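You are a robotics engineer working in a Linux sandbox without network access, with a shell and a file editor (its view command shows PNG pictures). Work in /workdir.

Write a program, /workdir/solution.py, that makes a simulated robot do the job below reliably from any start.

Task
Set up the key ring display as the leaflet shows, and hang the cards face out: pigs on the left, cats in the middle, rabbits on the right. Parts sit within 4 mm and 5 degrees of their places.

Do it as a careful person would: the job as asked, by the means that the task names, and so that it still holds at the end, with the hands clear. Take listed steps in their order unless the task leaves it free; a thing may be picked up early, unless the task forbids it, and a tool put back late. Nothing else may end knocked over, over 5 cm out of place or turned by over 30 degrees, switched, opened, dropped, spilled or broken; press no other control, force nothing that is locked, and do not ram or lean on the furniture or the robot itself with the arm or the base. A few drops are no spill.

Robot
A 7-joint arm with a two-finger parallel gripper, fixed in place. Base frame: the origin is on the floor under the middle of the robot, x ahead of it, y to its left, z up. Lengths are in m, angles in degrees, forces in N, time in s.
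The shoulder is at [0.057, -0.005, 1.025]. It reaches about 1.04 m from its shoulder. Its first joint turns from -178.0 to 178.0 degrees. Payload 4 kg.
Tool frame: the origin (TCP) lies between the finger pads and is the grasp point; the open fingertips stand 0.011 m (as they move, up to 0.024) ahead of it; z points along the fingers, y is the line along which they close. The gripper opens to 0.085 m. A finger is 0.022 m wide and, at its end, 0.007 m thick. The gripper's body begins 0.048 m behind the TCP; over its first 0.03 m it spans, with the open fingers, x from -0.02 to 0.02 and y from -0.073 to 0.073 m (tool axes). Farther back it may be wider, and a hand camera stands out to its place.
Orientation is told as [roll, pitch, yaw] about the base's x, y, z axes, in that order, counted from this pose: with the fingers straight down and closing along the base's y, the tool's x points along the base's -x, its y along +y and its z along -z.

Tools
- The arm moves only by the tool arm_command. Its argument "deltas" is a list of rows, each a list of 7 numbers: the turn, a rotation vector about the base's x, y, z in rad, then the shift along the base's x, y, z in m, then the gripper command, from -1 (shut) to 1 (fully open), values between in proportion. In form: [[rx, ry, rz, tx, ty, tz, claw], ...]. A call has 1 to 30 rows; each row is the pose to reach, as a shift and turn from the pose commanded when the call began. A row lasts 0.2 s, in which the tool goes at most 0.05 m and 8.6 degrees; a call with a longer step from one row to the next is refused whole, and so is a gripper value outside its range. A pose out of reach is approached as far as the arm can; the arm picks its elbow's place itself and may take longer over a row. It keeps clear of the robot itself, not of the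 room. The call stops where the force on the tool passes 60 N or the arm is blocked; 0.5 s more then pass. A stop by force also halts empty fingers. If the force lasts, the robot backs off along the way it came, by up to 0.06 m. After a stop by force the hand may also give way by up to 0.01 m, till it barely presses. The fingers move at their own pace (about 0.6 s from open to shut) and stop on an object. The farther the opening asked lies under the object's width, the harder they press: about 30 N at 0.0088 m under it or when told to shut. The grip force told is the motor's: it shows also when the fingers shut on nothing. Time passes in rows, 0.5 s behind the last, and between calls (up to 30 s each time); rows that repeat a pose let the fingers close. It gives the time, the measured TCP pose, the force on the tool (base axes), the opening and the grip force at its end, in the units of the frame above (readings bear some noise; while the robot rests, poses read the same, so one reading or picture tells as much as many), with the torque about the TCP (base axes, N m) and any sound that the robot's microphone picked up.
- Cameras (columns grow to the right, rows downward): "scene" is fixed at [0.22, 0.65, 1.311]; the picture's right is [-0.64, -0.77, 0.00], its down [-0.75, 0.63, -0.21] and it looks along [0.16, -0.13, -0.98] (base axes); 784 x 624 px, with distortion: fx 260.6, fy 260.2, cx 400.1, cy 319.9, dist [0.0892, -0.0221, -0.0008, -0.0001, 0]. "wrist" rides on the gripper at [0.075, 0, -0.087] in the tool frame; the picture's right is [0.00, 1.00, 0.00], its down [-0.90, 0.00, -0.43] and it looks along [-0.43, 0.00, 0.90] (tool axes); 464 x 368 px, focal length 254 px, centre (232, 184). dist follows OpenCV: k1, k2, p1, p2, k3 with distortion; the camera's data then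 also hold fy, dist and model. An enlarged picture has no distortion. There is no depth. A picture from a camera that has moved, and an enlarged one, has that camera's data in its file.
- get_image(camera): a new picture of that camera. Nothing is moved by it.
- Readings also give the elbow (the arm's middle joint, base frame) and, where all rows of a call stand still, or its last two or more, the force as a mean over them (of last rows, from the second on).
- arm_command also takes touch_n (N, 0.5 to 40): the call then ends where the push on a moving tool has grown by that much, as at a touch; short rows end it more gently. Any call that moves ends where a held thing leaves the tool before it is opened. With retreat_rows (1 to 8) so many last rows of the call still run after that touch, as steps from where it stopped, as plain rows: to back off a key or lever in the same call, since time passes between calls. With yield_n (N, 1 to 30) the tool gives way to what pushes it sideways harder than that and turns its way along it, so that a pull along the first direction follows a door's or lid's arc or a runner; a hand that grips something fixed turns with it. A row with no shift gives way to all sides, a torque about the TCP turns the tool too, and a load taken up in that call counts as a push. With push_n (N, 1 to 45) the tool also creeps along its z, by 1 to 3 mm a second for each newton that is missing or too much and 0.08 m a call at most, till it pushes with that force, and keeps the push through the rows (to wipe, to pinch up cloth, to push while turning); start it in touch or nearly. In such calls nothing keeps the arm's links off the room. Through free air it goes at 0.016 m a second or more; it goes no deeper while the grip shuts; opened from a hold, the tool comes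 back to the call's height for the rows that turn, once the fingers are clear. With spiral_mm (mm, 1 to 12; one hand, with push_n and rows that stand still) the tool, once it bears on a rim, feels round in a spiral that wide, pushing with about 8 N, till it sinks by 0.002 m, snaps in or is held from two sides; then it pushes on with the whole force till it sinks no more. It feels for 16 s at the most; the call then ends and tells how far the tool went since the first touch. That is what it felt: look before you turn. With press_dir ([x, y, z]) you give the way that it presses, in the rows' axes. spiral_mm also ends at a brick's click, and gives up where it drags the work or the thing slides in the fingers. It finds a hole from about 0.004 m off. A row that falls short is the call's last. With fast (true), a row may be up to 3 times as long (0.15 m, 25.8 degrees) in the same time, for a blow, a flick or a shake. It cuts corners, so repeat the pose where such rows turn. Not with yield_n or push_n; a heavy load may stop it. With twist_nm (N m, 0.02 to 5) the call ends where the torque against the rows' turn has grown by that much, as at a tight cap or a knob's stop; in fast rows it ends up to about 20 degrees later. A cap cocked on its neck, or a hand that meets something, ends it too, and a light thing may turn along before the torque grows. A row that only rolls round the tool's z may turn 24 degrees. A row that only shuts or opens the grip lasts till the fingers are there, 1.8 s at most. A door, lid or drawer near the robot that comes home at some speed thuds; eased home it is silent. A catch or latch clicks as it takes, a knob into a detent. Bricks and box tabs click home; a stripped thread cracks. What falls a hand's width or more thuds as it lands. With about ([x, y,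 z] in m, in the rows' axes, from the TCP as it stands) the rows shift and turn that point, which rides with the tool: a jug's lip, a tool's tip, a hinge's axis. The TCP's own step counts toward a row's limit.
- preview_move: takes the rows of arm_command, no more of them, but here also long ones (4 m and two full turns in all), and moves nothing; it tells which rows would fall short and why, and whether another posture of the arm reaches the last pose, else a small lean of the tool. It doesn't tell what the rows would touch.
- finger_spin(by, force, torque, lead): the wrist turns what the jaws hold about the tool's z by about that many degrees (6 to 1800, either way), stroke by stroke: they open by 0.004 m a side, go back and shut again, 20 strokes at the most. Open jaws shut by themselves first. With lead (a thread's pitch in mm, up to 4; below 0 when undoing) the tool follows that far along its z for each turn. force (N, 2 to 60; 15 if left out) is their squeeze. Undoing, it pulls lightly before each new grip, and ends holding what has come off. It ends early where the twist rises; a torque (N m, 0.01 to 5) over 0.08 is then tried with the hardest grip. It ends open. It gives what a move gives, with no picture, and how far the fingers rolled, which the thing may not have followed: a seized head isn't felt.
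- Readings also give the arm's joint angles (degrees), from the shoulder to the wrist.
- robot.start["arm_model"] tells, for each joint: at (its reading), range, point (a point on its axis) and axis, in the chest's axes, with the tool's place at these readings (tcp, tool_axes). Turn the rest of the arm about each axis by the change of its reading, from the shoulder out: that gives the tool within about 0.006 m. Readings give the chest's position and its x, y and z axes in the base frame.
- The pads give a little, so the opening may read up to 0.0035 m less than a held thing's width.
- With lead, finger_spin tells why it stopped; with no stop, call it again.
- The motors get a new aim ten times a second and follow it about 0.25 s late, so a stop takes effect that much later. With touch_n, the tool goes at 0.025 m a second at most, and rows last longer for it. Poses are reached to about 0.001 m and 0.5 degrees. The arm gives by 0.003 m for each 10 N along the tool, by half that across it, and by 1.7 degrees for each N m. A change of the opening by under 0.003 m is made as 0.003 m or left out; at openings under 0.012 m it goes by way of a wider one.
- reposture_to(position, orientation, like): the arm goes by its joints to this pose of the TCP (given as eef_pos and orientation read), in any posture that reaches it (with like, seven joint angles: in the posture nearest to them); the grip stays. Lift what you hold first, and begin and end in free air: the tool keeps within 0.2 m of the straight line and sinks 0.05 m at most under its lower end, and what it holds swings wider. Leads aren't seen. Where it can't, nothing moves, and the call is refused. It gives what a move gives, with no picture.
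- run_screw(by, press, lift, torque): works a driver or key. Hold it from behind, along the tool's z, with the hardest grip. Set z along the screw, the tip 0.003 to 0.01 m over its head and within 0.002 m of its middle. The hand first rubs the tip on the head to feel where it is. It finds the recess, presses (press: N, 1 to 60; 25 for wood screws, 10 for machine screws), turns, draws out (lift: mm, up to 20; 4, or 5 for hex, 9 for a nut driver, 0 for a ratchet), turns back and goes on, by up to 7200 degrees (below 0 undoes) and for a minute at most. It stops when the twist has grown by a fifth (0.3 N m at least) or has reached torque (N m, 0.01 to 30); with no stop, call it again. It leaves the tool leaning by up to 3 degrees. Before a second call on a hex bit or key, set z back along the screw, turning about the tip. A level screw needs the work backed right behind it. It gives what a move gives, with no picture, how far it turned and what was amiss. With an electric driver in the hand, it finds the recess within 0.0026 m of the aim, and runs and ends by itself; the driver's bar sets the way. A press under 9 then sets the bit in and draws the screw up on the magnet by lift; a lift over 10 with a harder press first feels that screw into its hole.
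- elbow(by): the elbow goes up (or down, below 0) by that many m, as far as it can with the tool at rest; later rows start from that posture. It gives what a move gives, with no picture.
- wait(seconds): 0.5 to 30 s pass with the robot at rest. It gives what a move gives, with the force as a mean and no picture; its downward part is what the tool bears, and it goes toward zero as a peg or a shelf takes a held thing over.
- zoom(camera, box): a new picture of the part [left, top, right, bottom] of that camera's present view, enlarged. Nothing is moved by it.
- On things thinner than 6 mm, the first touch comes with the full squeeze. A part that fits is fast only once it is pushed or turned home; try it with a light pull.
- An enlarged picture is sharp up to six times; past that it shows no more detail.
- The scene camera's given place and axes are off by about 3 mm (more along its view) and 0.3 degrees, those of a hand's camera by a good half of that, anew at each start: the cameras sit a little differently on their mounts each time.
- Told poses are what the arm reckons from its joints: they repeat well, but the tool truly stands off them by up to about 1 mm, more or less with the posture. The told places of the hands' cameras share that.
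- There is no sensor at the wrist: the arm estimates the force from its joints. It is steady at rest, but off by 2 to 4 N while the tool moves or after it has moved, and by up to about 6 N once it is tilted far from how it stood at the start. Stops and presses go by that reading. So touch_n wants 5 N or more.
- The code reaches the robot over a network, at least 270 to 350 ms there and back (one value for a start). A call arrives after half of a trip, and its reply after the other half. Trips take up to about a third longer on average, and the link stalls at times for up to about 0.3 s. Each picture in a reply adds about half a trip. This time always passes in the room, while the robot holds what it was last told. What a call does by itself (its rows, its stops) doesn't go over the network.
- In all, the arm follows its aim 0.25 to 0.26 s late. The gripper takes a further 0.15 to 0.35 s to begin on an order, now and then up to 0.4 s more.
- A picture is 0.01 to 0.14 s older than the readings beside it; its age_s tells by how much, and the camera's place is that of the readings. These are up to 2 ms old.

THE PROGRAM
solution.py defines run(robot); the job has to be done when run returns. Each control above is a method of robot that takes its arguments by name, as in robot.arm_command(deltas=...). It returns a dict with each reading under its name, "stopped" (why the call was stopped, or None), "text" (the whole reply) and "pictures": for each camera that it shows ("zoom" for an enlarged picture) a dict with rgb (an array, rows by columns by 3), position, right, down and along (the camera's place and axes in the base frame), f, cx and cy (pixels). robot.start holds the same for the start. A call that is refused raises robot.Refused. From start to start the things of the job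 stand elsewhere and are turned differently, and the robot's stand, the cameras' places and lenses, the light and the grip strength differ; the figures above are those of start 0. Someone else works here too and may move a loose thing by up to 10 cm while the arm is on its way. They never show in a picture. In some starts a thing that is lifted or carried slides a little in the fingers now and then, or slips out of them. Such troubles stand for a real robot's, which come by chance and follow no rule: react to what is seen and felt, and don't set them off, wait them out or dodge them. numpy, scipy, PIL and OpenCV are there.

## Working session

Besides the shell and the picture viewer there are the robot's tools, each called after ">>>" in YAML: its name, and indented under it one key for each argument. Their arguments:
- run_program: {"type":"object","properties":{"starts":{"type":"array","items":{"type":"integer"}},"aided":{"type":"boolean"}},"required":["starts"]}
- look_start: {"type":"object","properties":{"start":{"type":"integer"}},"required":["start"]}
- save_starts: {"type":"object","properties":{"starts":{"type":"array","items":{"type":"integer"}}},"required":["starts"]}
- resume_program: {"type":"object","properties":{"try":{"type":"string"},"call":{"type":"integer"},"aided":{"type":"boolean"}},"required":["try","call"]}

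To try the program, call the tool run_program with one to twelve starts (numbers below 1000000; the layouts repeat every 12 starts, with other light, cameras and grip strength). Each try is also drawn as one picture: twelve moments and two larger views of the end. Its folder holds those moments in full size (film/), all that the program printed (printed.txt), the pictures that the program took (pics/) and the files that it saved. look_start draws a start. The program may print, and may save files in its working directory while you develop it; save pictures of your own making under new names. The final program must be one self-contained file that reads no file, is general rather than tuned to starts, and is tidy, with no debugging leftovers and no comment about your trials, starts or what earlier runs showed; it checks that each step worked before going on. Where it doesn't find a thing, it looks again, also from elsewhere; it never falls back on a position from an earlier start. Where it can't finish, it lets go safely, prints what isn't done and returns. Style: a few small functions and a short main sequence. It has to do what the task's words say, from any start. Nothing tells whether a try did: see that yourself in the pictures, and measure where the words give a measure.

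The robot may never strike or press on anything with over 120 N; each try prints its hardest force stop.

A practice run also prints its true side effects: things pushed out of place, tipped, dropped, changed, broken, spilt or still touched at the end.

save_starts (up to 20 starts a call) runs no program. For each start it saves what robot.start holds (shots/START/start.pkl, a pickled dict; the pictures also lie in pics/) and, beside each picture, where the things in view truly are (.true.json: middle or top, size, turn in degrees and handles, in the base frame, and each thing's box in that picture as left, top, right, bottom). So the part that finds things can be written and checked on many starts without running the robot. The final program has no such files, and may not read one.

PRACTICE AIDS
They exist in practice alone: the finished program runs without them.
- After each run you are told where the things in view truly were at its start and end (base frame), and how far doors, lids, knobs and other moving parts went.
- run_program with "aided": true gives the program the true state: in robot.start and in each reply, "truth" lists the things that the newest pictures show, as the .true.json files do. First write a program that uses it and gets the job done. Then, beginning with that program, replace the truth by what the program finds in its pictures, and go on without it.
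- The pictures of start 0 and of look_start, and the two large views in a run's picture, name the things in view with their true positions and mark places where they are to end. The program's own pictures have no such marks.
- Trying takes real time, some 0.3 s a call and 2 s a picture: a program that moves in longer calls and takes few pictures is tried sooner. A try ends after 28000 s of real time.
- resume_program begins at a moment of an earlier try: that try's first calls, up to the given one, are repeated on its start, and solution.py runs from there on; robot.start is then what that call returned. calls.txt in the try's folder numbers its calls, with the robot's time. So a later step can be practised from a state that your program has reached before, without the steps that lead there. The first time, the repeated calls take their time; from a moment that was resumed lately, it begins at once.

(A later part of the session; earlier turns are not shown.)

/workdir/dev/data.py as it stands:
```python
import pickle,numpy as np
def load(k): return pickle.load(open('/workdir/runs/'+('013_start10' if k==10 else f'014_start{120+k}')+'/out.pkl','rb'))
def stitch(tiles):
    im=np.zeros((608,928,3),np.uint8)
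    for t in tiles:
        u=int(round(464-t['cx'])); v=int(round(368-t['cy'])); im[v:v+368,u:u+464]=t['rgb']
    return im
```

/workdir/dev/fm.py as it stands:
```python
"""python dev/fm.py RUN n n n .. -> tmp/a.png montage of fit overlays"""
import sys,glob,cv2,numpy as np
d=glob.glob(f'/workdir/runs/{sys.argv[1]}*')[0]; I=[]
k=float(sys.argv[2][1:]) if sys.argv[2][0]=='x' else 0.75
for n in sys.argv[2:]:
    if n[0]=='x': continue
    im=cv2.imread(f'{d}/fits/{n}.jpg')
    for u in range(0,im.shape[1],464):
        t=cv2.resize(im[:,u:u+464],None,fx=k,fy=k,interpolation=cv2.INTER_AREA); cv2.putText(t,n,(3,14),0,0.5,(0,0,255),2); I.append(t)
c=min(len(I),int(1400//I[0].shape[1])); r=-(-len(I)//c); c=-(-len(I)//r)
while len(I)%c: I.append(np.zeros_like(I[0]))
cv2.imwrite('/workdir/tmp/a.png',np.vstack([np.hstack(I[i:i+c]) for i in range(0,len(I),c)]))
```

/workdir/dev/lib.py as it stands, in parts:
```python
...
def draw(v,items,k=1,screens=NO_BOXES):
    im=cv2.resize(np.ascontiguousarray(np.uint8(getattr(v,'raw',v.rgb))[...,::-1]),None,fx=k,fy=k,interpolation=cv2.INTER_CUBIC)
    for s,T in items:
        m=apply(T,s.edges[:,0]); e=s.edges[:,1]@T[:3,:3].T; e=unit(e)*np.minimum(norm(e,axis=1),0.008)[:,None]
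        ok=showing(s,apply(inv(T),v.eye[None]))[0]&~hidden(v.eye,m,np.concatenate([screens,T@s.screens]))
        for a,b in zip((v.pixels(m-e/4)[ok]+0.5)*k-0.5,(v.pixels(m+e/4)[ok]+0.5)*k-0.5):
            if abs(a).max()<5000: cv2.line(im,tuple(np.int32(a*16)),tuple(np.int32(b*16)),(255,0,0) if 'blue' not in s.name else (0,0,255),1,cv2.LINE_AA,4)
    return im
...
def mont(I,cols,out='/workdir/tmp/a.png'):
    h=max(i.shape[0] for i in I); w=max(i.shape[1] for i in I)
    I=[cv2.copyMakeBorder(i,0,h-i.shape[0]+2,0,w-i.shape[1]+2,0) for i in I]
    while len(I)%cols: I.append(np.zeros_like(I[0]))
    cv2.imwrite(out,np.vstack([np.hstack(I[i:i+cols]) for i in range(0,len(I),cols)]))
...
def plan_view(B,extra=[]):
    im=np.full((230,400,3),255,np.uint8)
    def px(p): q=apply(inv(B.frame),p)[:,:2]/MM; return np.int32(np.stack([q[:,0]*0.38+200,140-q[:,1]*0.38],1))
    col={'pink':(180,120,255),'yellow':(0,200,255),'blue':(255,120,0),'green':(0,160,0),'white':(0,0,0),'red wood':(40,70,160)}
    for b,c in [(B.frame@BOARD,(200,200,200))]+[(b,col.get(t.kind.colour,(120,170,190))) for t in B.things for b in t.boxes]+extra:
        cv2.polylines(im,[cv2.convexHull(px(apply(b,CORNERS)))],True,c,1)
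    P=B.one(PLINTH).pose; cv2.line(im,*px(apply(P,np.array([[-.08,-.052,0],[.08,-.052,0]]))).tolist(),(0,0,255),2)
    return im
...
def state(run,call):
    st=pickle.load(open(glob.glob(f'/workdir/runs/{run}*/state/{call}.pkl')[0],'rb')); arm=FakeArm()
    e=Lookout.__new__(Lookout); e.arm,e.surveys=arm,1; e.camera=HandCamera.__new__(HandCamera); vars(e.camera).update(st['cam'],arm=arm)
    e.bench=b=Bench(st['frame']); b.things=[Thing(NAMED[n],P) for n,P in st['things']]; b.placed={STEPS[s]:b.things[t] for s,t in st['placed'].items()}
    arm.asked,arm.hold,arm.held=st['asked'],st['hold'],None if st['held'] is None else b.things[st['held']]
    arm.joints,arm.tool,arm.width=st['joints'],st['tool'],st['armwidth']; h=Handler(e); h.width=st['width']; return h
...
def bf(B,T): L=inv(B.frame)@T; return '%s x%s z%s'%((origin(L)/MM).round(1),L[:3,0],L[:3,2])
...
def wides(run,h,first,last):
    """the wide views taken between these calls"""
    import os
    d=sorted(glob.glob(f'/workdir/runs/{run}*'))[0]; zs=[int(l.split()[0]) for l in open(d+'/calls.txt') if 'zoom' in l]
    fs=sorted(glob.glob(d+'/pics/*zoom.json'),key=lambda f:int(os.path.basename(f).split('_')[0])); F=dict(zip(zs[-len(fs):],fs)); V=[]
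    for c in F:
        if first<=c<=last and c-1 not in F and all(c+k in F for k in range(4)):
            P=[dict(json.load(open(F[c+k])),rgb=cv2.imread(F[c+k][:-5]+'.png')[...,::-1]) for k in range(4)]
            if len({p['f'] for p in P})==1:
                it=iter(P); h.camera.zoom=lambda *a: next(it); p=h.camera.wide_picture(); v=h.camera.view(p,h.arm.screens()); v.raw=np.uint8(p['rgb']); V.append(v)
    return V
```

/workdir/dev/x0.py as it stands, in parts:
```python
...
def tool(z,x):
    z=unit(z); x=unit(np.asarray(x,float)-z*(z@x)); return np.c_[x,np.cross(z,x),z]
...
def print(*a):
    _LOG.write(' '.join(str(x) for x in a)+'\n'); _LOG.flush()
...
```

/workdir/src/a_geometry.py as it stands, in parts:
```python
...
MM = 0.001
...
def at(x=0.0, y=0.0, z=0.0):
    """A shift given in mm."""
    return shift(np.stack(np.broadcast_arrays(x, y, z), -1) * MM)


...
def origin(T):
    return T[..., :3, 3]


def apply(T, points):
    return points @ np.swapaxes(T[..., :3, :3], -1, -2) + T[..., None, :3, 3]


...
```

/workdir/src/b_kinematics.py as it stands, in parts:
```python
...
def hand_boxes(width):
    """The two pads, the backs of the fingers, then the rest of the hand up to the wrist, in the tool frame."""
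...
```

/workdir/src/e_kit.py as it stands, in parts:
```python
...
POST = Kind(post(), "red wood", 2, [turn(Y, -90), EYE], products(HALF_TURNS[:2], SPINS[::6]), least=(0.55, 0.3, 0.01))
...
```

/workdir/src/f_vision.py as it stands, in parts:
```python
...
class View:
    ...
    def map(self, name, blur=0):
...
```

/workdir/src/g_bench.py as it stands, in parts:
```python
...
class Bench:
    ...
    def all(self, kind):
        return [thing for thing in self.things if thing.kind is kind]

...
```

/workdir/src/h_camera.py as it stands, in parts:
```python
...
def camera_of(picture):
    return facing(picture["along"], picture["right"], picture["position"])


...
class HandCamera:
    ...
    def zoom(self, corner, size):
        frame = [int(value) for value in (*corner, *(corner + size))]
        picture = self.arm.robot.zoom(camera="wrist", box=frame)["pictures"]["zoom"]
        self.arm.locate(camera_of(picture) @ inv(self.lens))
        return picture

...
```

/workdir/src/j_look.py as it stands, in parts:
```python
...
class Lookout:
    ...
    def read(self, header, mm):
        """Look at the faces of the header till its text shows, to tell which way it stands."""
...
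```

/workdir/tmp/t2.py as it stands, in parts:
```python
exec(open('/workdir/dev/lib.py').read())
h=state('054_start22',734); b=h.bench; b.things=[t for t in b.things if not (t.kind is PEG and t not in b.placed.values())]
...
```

View /workdir/tmp/a.png

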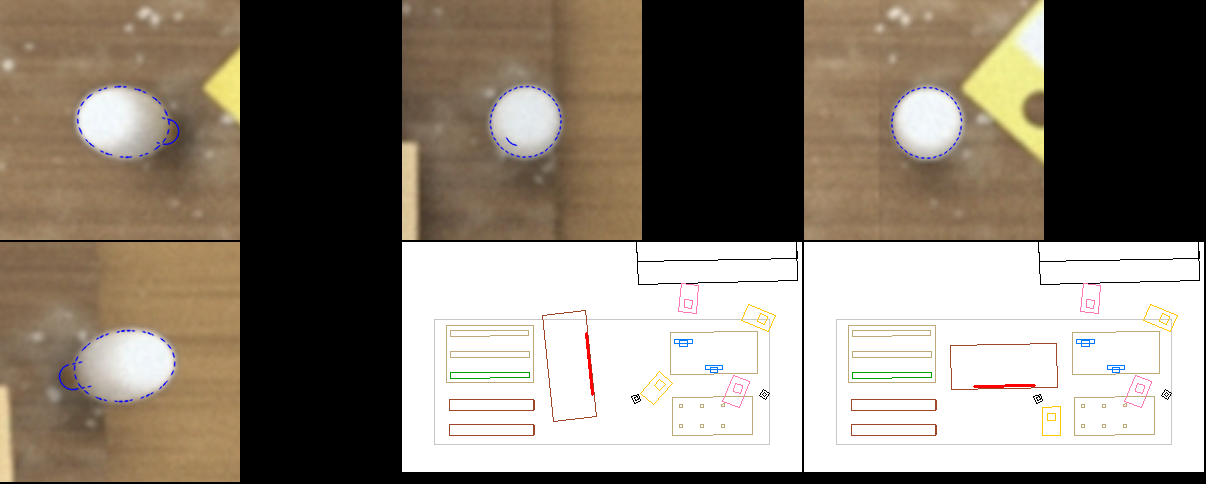

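```bash
cd /workdir && export OMP_NUM_THREADS=1 OPENBLAS_NUM_THREADS=1 && cat > tmp/when.py <<'EOF'
# when.py RUN STATE a b z first last : crops of a bench point in the zoom pictures
exec(open('/workdir/dev/lib.py').read())
import os
run=sys.argv[1]; h=state(run,int(sys.argv[2])); p=origin(h.bench.frame@at(*map(float,sys.argv[3:6]))); first,last=map(int,sys.argv[6:8]); r=float(sys.argv[8]) if len(sys.argv)>8 else 35
d=sorted(glob.glob(f'/workdir/runs/{run}*'))[0]; zs=[int(l.split()[0]) for l in open(d+'/calls.txt') if 'zoom' in l]
fs=sorted(glob.glob(d+'/pics/*zoom.json'),key=lambda f:int(os.path.basename(f).split('_')[0])); I=[]
for c,f in zip(zs[-len(fs):],fs):
    if first<=c<=last:
        j=json.load(open(f)); C=camera_of(j); l=apply(inv(C),p[None])[0]; u=l[:2]/l[2]*j['f']+[j['cx'],j['cy']]
        if l[2]>0 and 5<u[0]<459 and 5<u[1]<363:
            k=60/(r*MM*j['f']/l[2]); im=cv2.warpAffine(cv2.imread(f[:-5]+'.png'),np.array([[k,0,60-k*u[0]],[0,k,60-k*u[1]]]),(120,120)); cv2.putText(im,str(c),(2,12),0,0.45,(0,0,255),1); I.append(im)
I=[I[k] for k in np.unique(np.linspace(0,len(I)-1,22).astype(int))]; mont(I,11)
EOF
python tmp/when.py 058_start19 21 90 -44 15 20 290
```

```text
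(no output)
```

View /workdir/tmp/a.png

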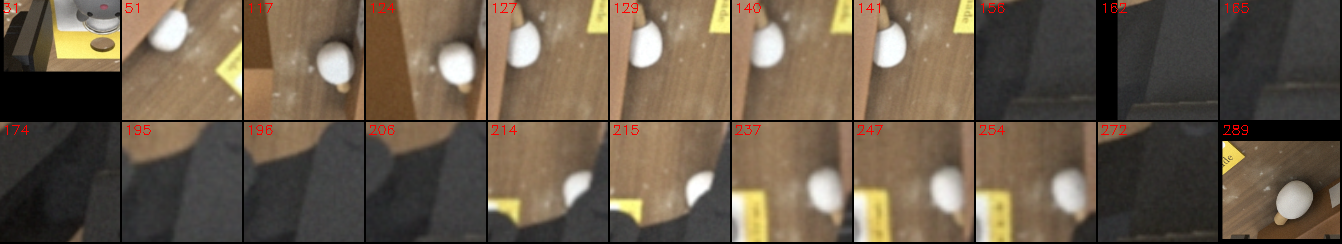

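```bash
cd /workdir; show(){ grep -B$3 -m1 "TROUBLE.*$2" runs/058_start$1/log.txt | cut -c1-170; echo; }; show 33 "post could" 9; show 13 "header is not" 12; show 15 "could not be" 9; show 17 "does not sit" 14;  grep -v fit# runs/058_start22/log.txt | grep -B22 -m1 "TROUBLE.*did not go" | cut -c1-150
```

```text
104 492s pick post[-292 -126 -8] x[-0.3 0 1] z[-1 0 -0.3] grip30@[-8 0 2] z[-1 0 0.3] x[0.3 0 1] 
111 502s fit#26 post [0.57 0.93] [-0.8 0.1 1] [-3.5 1.4 1.1] ERR [-3.7 -0.7 -21.7]
111 502s fit#27 post [0.57 0.93] [-0.9 0.6 -0.4] [-1.8 2.2 2.6] ERR [-3.4 -0.5 -21.8]
111 502s fit#28 post [0.52 0.93] [-6.2 -1.8 -9.2] [13 0.6 -9.5] ERR [8.1 -0.4 -34.5]
113 504s fit#29 post [0.41 0.96] [0 0.2 -0.3] [-0.1 0.5 0.4] ERR [-4.1 -0.4 -21.3]
113 504s fit#30 post [0.5 0.96] [-1.1 -0.3 -1] [1.1 0.8 -1.4] ERR [-3.1 0 -22.8]
113 504s fit#31 post [0.42 0.94] [0.1 1.3 -2.6] [-1.7 0.8 0.5] ERR [-4.5 -0.4 -20.6]
116 507s arm_command 8 F [-0.1 -0.3 0.9] w37.1 STOP in row 6: the force on the tool chan 
117 509s arm_command 9 F [-2.4 -0.3 -0.3] w37.1 STOP in row 5: the force on the tool chan 
118 512s TROUBLE Trouble('the post could not be taken') ['carry_out', 'bring', 'pick']

191 442s fit#68 header [0.88 1] [0.1 -0.2 0] [-0.3 -0.1 0.1] 
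191 448s pick header[-171 208 -2] x[-1 0.1 0] z[0.1 1 0] grip52@[0 5 0] z[0.7 -0.7 0] x[0.7 0.7 0] 
194 455s fit#69 header [0.91 1] [0.1 0.1 0] [0.2 -0.5 -0.1] 
196 456s fit#70 header [0.91 1] [0.2 0.2 0] [0 0 -0.1] 
199 459s grasp -> True w54.0 g27
201 461s fit#71 header [0.36 0.94] [0 0.1 -0.1] [0.5 -0.1 -0.3] 
201 461s fit#72 header [0.28 0.97] [0 1.6 -0.2] [5.1 -0.6 13.9] 
201 461s fit#73 header [0.29 1] [0 -1 -0.1] [8.2 -0.3 29.4] 
201 466s put rest header[-200 -130 103] x[0 0 -1] z[0 -1 0] 
206 512s fit#74 header [0.33 0.97] [0.1 0 -0.3] [0 -0.5 0.3] 
206 512s fit#75 header [0.25 0.97] [0.1 2 -0.3] [6.9 -0.1 10.9] 
206 512s fit#76 header [0.28 0.97] [0.1 0 -0.1] [9.4 -0.1 10.1] 
206 512s TROUBLE Trouble('the header is not where it was thought to be') ['carry_out', 'bring', 'put', 'check_hold', 'track']

721 1645s fit#238 peg [0.55 1] [1.5 -2.5 0] [-0.6 -0.4 1] ERR [0.9 -0.1 1.3]
722 1645s fit#239 peg [0.57 0.8] [1.2 -1.5 0] [-0.4 -0.3 0.8] ERR [0.9 0 0.3]
723 1646s fit#240 peg [0.38 0.8] [1.2 0 0] [0 -0.3 0.8] ERR [0.9 -0.1 0.3]
724 1647s PEGS [-9.6 85] 85 [-9.2 86] 85 [-8.8 86] 85 [-8.9 171] 81 [-8.5 171] 81 [-8 170] 83
724 1647s carry_out step17 pink card
724 1649s pick pink card[450 -37 0] x[1 -0.2 -0.2] z[0.2 1 0] grip46@[0 -1 6] z[0 1 -0.3] x[0 0.3 1] 
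729 1659s fit#241 pink card [0.95 1] [0.6 -0.4 1] [0.5 -0.4 -0.6] ERR [-0.9 0.3 -5.9]
731 1661s fit#242 pink card [0.93 1] [0 0 0] [0 -0.1 0.1] ERR [-0.8 0.3 -5.8]
734 1665s grasp -> False w40.0 g1
735 1667s TROUBLE Trouble('the pink card could not be taken') ['carry_out', 'bring', 'pick']

761 1959s fit#248 peg [0.74 0.98] [0 6.4 0] [2.1 0.2 6.1] ERR [0 -7.2 -2.2]
761 1963s put step16 peg[61 76 187] x[1 0 0] z[0 -1 0.2] 
765 1976s fit#249 peg [0.82 0.8] [-0.1 0.2 0.1] [0 0 0] ERR [1 -1 -0.3]
766 1977s fit#250 plinth [0.77 0.43] [0.1 0.5 0.1] [1.2 -1 0.1] ERR [0.2 -1.2 -0.4]
770 1983s fit#251 panel [0.85 0.96] [0.1 -0.2 0] [-1.7 0.5 0.5] ERR [0.5 -0.6 -0.3]
772 1985s fit#252 peg [0.83 0.69] [0 0.1 0] [0 0 0] ERR [1.3 -0.9 -1.2]
776 1989s fit#253 plinth [0.74 0.41] [0 0.3 -0.1] [-1.2 0.4 0.3] ERR [0.2 -0.8 -0.5]
777 1991s arm_command 5 F [3.2 -1.3 3.5] w8.0 
778 1992s fit#254 plinth [0.77 0.36] [-0.1 0.4 -0.2] [-0.7 0.1 0.2] ERR [0.4 -0.5 -0.5]
778 1993s push left 9.7 yield 0.4
778 1993s release left 9.7
779 1998s insert 0.0 -> True 
780 1999s fit#255 plinth [0.78 0.5] [-0.1 0.3 0.2] [-1.3 -0.7 -0.4] ERR [0.5 -0.8 -1.1]
781 2000s fit#256 peg [0.31 5.4] [8.1 0.5 0] [0.2 -2.6 5.2] ERR [1.7 -5.5 -4.3]
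781 2000s TROUBLE Trouble('the peg does not sit right') ['carry_out', 'bring', 'put', 'check_seat']

119 298s grasp -> True w15.1 g30
121 305s put rest header[-100 -130 103] x[0 0 -1] z[-1 0 0] 
126 322s put rest header[-100 -130 103] x[0 0 -1] z[-1 0 0] 
129 329s arm_command 8 F [-2.4 -1 0.1] w14.8 STOP in row 8: the force on the tool chan 
130 331s arm_command 6 F [-3 -0.3 -1.8] w14.8 STOP in row 3: the force on the tool chan 
130 331s insert 0.0 -> False 
132 335s arm_command 8 F [-0.7 0 -2.3] w14.8 STOP in row 7: the force on the tool chan 
133 337s arm_command 6 F [0.6 -0.2 -1.9] w14.8 STOP in row 3: the force on the tool chan 
133 337s insert 1.3 -> False 
135 343s arm_command 8 F [-1.8 -0.4 -0.4] w14.8 STOP in row 7: the force on the tool chan 
136 345s arm_command 6 F [-2 -0.5 -0.3] w14.8 STOP in row 3: the force on the tool chan 
136 345s insert -1.3 -> False 
138 348s arm_command 8 F [-2.9 0.3 -2.4] w14.8 STOP in row 7: the force on the tool chan 
139 350s arm_command 6 F [-3.1 1.1 -2.9] w14.8 STOP in row 3: the force on the tool chan 
139 350s insert 0.3 -> False 
141 353s arm_command 8 F [-0.9 0 -0.9] w14.8 STOP in row 7: the force on the tool chan 
142 355s arm_command 7 F [-1 -0.1 0] w14.8 STOP in row 4: the force on the tool chan 
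143 358s arm_command 6 F [-0.9 -0.1 -0.3] w14.8 STOP in row 3: the force on the tool chan 
143 358s insert 2.6 -> False 
145 361s arm_command 8 F [-1.3 -0.2 0] w14.8 STOP in row 7: the force on the tool chan 
146 363s arm_command 6 F [-1.2 -0.6 -0.3] w14.8 STOP in row 3: the force on the tool chan 
146 363s insert -2.6 -> False 
147 365s TROUBLE Trouble('the header did not go in') ['carry_out', 'free', '<genexpr>', 'park', 'bring', 'put']
```

```bash
cd /workdir && export OMP_NUM_THREADS=1 OPENBLAS_NUM_THREADS=1 && grep -B16 "^104 .*pick post" runs/058_start33/log.txt | cut -c1-150; grep -B3 -A26 "^752 \|pick peg" runs/058_start17/log.txt | awk '$1>=748 && $1<=761' | cut -c1-140; awk '$1>=105 && $1<=128' runs/058_start22/log.txt | cut -c1-150; python dev/fm.py 058_start13 x0.7 70 71 74; mv tmp/a.png tmp/b1.png; python dev/fm.py 058_start33 x0.7 26;  mv tmp/a.png tmp/b2.png; python dev/fm.py 058_start15 x0.7 242; mv tmp/a.png tmp/b3.png;  python dev/fm.py 058_start17 x0.7 248; python - <<'EOF'
import cv2,numpy as np
I=[cv2.imread(f'/workdir/tmp/{n}.png') for n in ('b1','b2','b3','a')]; T=np.hstack(I); w=325; T=[T[:,k:k+w] for k in range(0,T.shape[1],w)]
while len(T)%4: T.append(np.zeros_like(T[0]))
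cv2.imwrite('/workdir/tmp/a.png',np.vstack([np.hstack(T[k:k+4]) for k in range(0,len(T),4)]))
EOF
```

```text
67 436s fit#20 post [0.79 0.54] [0 0 -0.1] [-0.4 0 0.8] ERR [0.8 0.3 -1.6]
73 444s fit#21 plinth [0.91 0.67] [0 0 -0.7] [-0.9 -1.3 -0.2] ERR [0.3 -1.8 -1.4]
75 446s fit#22 post [0.81 0.58] [0 0 0] [-0.2 0 0.4] ERR [-0.1 0.2 -2.2]
77 450s arm_command 9 F [-0.4 -0.1 0.8] w29.9 STOP in row 9: the force on the tool chan 
77 450s insert 0.0 -> False 
85 461s fit#23 post [0.78 0.41] [0 0 0.1] [-0.1 0 0.2] ERR [0.5 -0.6 -2.4]
87 464s arm_command 9 F [-0.2 -0.1 1.7] w29.9 STOP in row 9: the force on the tool chan 
88 467s arm_command 4 F [-1.6 0.3 7.1] w29.9 
89 469s arm_command 5 F [-2.3 1.6 1] w29.9 STOP in row 3: the force on the tool chan 
89 469s insert 1.3 -> False 
97 478s fit#24 post [0.78 0.52] [0.1 -1.2 0.1] [-0.5 0 0.5] ERR [0.3 0.2 -3.7]
101 486s arm_command 7 F [-1.5 1.3 4.3] w29.9 
101 486s release left -1.5
102 489s insert -1.3 -> True 
104 490s fit#25 post [0.83 0.32] [-0.2 -0.1 0.1] [0 0.4 -0.6] ERR [0.2 -0.6 -2]
104 490s carry_out step2 post
104 492s pick post[-292 -126 -8] x[-0.3 0 1] z[-1 0 -0.3] grip30@[-8 0 2] z[-1 0 0.3] x[0.3 0 1] 
753 1948s fit#243 peg block [0.89 1] [-0.1 0 0.3] [0.1 -0.2 -0.1] 
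754 1949s fit#244 peg [0.83 1] [0 0 0] [-0.1 -0.3 0.1] ERR [0 -1 -0.1]
756 1951s fit#245 peg [0.84 1] [0 0 0] [0 0 0] ERR [0 -1 -0.1]
759 1955s grasp -> True w8.0 g37
761 1959s fit#246 peg [0.78 0.97] [0 0.2 0] [0.7 0.2 0] ERR [0 -0.9 0]
761 1959s fit#247 peg [0.74 0.97] [0 1.6 0] [-0.9 0.2 -3.9] ERR [-0.1 2.1 3.3]
761 1959s fit#248 peg [0.74 0.98] [0 6.4 0] [2.1 0.2 6.1] ERR [0 -7.2 -2.2]
761 1963s put step16 peg[61 76 187] x[1 0 0] z[0 -1 0.2] 
108 276s fit#26 header [0.83 0.94] [0.2 -0.1 0.1] [0.7 -0.5 0] 
108 281s pick header[-301 -25 26] x[-1 0 0] z[0 0 -1] grip15@[2 0 -6] z[0.3 0 1] x[1 0 -0.3] 
114 292s fit#27 header [0.96 1] [0 0 0] [-0.7 -0.1 -0.1] 
116 293s fit#28 header [0.96 1] [0 0 0] [0 0 0] 
119 298s grasp -> True w15.1 g30
121 301s fit#29 header [0.9 1] [0 0 0.1] [0.2 -0.2 0.5] 
121 305s put rest header[-100 -130 103] x[0 0 -1] z[-1 0 0] 
126 319s fit#30 header [0.54 1] [0 -0.3 0] [0.9 -0.1 2.5] 
126 319s fit#31 header [0.93 1] [-0.1 2.1 -0.2] [3.8 0.1 9.9] 
126 322s put rest header[-100 -130 103] x[0 0 -1] z[-1 0 0] 
128 326s fit#32 header [0.92 1] [0 0.1 0] [0.1 0 0.2] 
```

View /workdir/tmp/a.png

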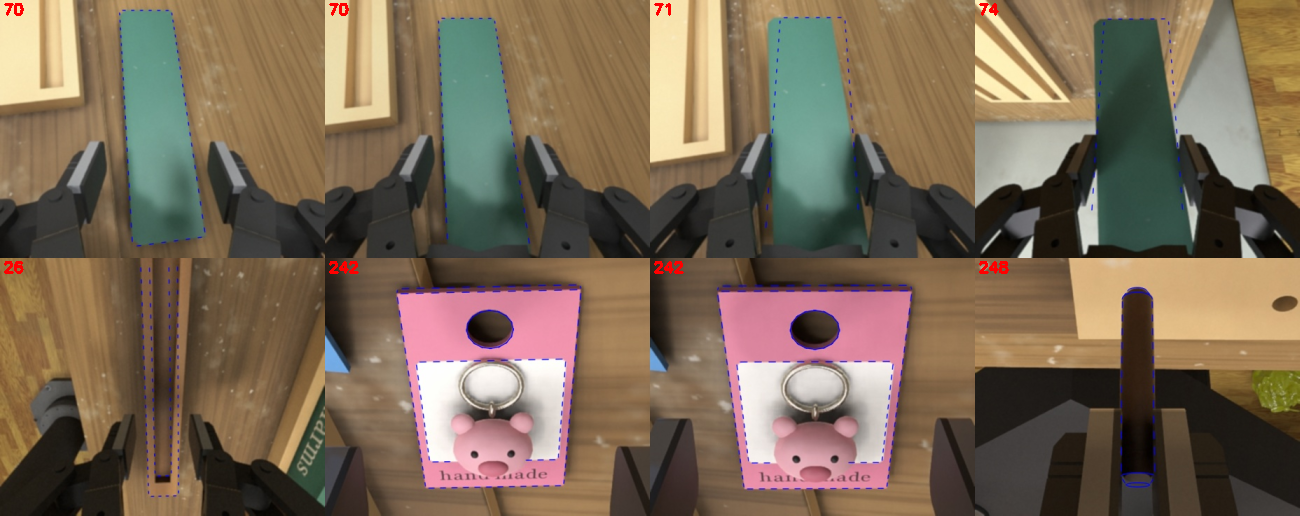

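```bash
cd /workdir && export OMP_NUM_THREADS=1 OPENBLAS_NUM_THREADS=1; awk '$1>=120 && $1<=133' runs/058_start22/moves.txt | cut -c1-150; sed -n 1,12p runs/058_start33/log.txt | cut -c1-150; awk '$1>=74 && $1<=101' runs/058_start33/moves.txt | grep -v rep | cut -c1-150;  python - <<'EOF'
exec(open('/workdir/dev/lib.py').read())
h=state('058_start22',147); b=h.bench
print(bf(b,h.arm.tool),bf(b,h.arm.held.pose))
I=[plan_view(b,[(x,(0,0,255)) for x in h.arm.tool@hand_boxes(0.015)])]
I.append(cv2.imread('runs/058_start22/fits/32.jpg')[::3,::3])
h=state('058_start33',glob.glob('runs/058_start33/state/*')and min(int(f.split('/')[-1][:-4]) for f in glob.glob('runs/058_start33/state/*'))); b=h.bench
V=wides('058_start33',h,1,22)
I.append(draw(V[2],[(t.kind.shape,t.pose) for t in b.all(POST)])[200:500,250:700])
mont(I,3)
EOF
```

```text
120 arm 6 dt2.0 [ 0.  0. 40.] [135.1 646.5 845. ] [  0.   14.7 -46.3] q [ 76  51  -3  67 -12  54  62] F [-0.7 -2.  -1.3] w15.1 
122 arm 3 dt6.2 [ 0.1  8.1 28.9] [135.2 654.7 872.6] [  0.   14.7 -46.3] q [ 76  50  -3  63 -12  59  61] F [-0.2 -1.6 -1.6] w14.8 
123 rep 0 dt2.9  [121.9 588.6 921.5] [ -4.3  20.4 -50. ] q [ 72  39  -4  78 -20  56  66] F [ 0.4  1.5 -2. ] w14.8 
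124 rep 0 dt2.8  [225.4 388.  943.9] [ -31.6   -2.1 -110.5] q [ 43  30  -5  95 -28  71  34] F [-0.1  0.6 -2.6] w14.8 
125 rep 0 dt4.7  [215.2 409.1 895.2] [ -0.7 -75.2 134.1] q [ 28  53   1 114 -72  80 -13] F [-2.2 -1.  -1.6] w14.8 
127 rep 0 dt5.2  [222.3 402.3 896.3] [  0.  -75.6 133.5] q [ 26  53   0 113 -70  80 -14] F [-3.6  1.3 -1.7] w14.8 
129 arm 8 dt2.9 [ -0.7   0.6 -35.2] [221.  403.8 872.4] [  1.5 -75.6 132. ] q [ 26  56  -1 112 -70  79 -12] F [-2.4 -1.   0.1] w14.8 stopped in row 8:
130 arm 6 dt1.5 [  1.2  -1.2 -12. ] [221.5 402.7 872.3] [  1.4 -75.7 132.2] q [ 26  56  -1 112 -70  79 -11] F [-3.  -0.3 -1.8] w14.8 stopped in row 3:
131 arm 5 dt1.9 [ 0.7 -0.1 24.1] [222.4 401.9 896.3] [ -0.3 -75.6 133.7] q [ 26  53  -1 113 -70  79 -14] F [ 0.4 -0.9 -4.9] w14.8 
132 arm 8 dt2.3 [ -1.3   1.4 -35.9] [221.6 404.2 872.3] [ -0.3 -75.7 133.7] q [ 26  57  -1 112 -70  78 -11] F [-0.7  0.  -2.3] w14.8 stopped in row 7:
133 arm 6 dt1.5 [ -0.5  -0.9 -11.9] [221.6 403.8 872.4] [  1.1 -75.7 132.3] q [ 26  57  -1 112 -70  78 -12] F [ 0.6 -0.2 -1.9] w14.8 stopped in row 3:
0 0s look_over
13 263s fit#1 pads [0.97 1] [0 0 0] [0.8 0.1 -1.6] 
13 270s missing [] undone [1, 2, 3, 4, 5, 6, 7, 8, 9, 10, 11, 12, 13, 14, 15, 16, 17, 18, 19]
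13 270s set_plinth 
13 271s drag 
18 308s fit#2 plinth [0.92 0.66] [-0.1 0 -0.1] [-0.8 -0.2 0.1] ERR [0.5 -1 -0.8]
21 312s grasp -> True w29.5 g28
24 336s inspect plinth[0 33 14] x[1 0 0] z[0 0 1] 
26 341s fit#3 plinth [0.97 0.98] [0.1 0.1 -0.2] [-0.6 0.6 -0.5] ERR [-0.1 -0.2 -1.2]
26 341s carry_out step1 post
26 342s pick post[-289 -126 16] x[0 0 1] z[-1 0 0] grip30@[-8 0 25] z[-1 0 0] x[0 0 -1] 
29 351s fit#4 post [0.32 0.96] [0 0 3.9] [-0.3 -6 -0.4] ERR [6.6 -3.8 0.7]
74 arm 2 dt1.4 [ -0.4   0.6 -30. ] [215.8 641.4 903.5] [ -1.5  74.7 -48.8] q [ 48  60  -3  83 -84  72 141] F [-1.9 -0.8 -0.2] w29.9 
76 arm 1 dt1.8 [-0.4 -0.3 -3.3] [215.4 640.7 899.7] [ -1.6  74.7 -48.9] q [ 48  60  -3  83 -84  72 141] F [-0.5  0.  -0.3] w29.9 
77 arm 9 dt3.0 [ 0.3  0.5 -9.7] [215.  641.8 891.3] [  0.4  74.9 -47.3] q [ 48  61  -4  83 -85  71 143] F [-0.4 -0.1  0.8] w29.9 stopped in row 9: the
78 arm 9 dt2.6 [ 0.7 -0.6 43.7] [215.4 641.2 935.9] [  0.6  74.7 -47.1] q [ 47  56  -4  84 -83  71 139] F [-1.7  0.2  0. ] w29.9 
81 arm 3 dt3.5 [-22.6  20.  -10.9] [193.2 661.  924.5] [-13.   64.7 -58.5] q [ 54  55   0  78 -76  68 123] F [-2.6  0.9  1. ] w29.9 
83 arm 3 dt2.1 [ 21.6 -18.8  11.7] [214.8 642.3 936.5] [  0.   74.6 -47.7] q [ 48  56  -4  84 -84  71 138] F [-1.5 -0.6 -0.5] w29.9 
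84 arm 2 dt1.2 [  1.8  -2.  -32.5] [216.8 640.  903.9] [  0.   74.7 -47.8] q [ 47  60  -4  84 -84  71 142] F [-2.1  0.1 -0.9] w29.9 
86 arm 1 dt1.8 [-0.3  1.  -4. ] [217.  641.2 900. ] [ -1.2  75.  -48.5] q [ 47  61  -4  83 -84  71 141] F [-0.5  1.5 -1.1] w29.9 
87 arm 9 dt2.7 [-0.4 -0.9 -9.7] [216.4 640.7 894.9] [  0.1  74.6 -47.2] q [ 47  61  -4  83 -84  71 142] F [-0.2 -0.1  1.7] w29.9 stopped in row 9: the
88 arm 4 dt1.7 [ 0.2 -0.4 -4.6] [216.4 640.2 894.9] [  0.6  74.8 -46.7] q [ 47  61  -4  83 -84  71 142] F [-1.6  0.3  7.1] w29.9 
89 arm 5 dt1.5 [  0.2   0.1 -19.6] [216.5 640.8 894.2] [ -1.3  75.1 -48.3] q [ 47  62  -5  82 -83  71 142] F [-2.3  1.6  1. ] w29.9 stopped in row 3: 
90 arm 9 dt2.6 [-0.8  0.4 41.1] [216.2 640.2 935.6] [ -0.4  74.5 -48.1] q [ 47  56  -5  84 -82  70 138] F [-2.3 -1.  -1.5] w29.9 
93 arm 2 dt3.2 [ -0.2  36.6 -26.9] [215.2 677.  907.3] [-11.5  65.9 -57.3] q [ 52  59  -1  73 -76  68 122] F [-2.4 -0.4 -2.4] w29.9 
95 arm 2 dt2.0 [  0.4 -36.3  27.5] [215.8 640.6 936.8] [ -0.1  74.6 -47.9] q [ 47  56  -5  84 -83  71 138] F [ 0.2 -0.7 -1.3] w29.9 
96 arm 2 dt1.3 [ -0.7   1.7 -32.5] [214.9 642.5 903.5] [  0.1  74.6 -47.2] q [ 47  60  -5  83 -83  70 141] F [-0.1 -0.3 -1.6] w29.9 
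98 arm 1 dt1.8 [-0.1  0.1 -3.1] [215.6 642.3 899.8] [ -0.5  76.1 -47.8] q [ 46  62  -6  83 -84  71 142] F [-1.9 -0.8  0.4] w29.9 
99 arm 8 dt2.4 [-0.4 -0.  -9.1] [214.5 642.5 891.8] [ -0.3  76.1 -47.6] q [ 46  62  -6  82 -84  71 143] F [-3.6  0.8  1.2] w29.9 
100 arm 4 dt1.7 [  0.7  -0.2 -16.1] [214.7 642.8 876. ] [ -0.5  76.  -47.6] q [ 46  64  -6  82 -84  71 144] F [-0.9  3.  -0.5] w29.9 
101 arm 7 dt2.3 [ 0.5 -0.5 -7.3] [215.6 642.2 870.2] [  0.   76.1 -47.5] q [ 46  65  -6  82 -84  70 145] F [-1.5  1.3  4.3] w29.9 
[ -61.1 -130.7  148.2] x[ 0.25 -0.   -0.97] z[-0.97 -0.01 -0.25] [-100.7 -130.8  143. ] x[ 0.01 -0.   -1.  ] z[-1.   -0.01 -0.01]Traceback (most recent call last):
  File "<stdin>", line 8, in <module>
IndexError: list index out of range
```

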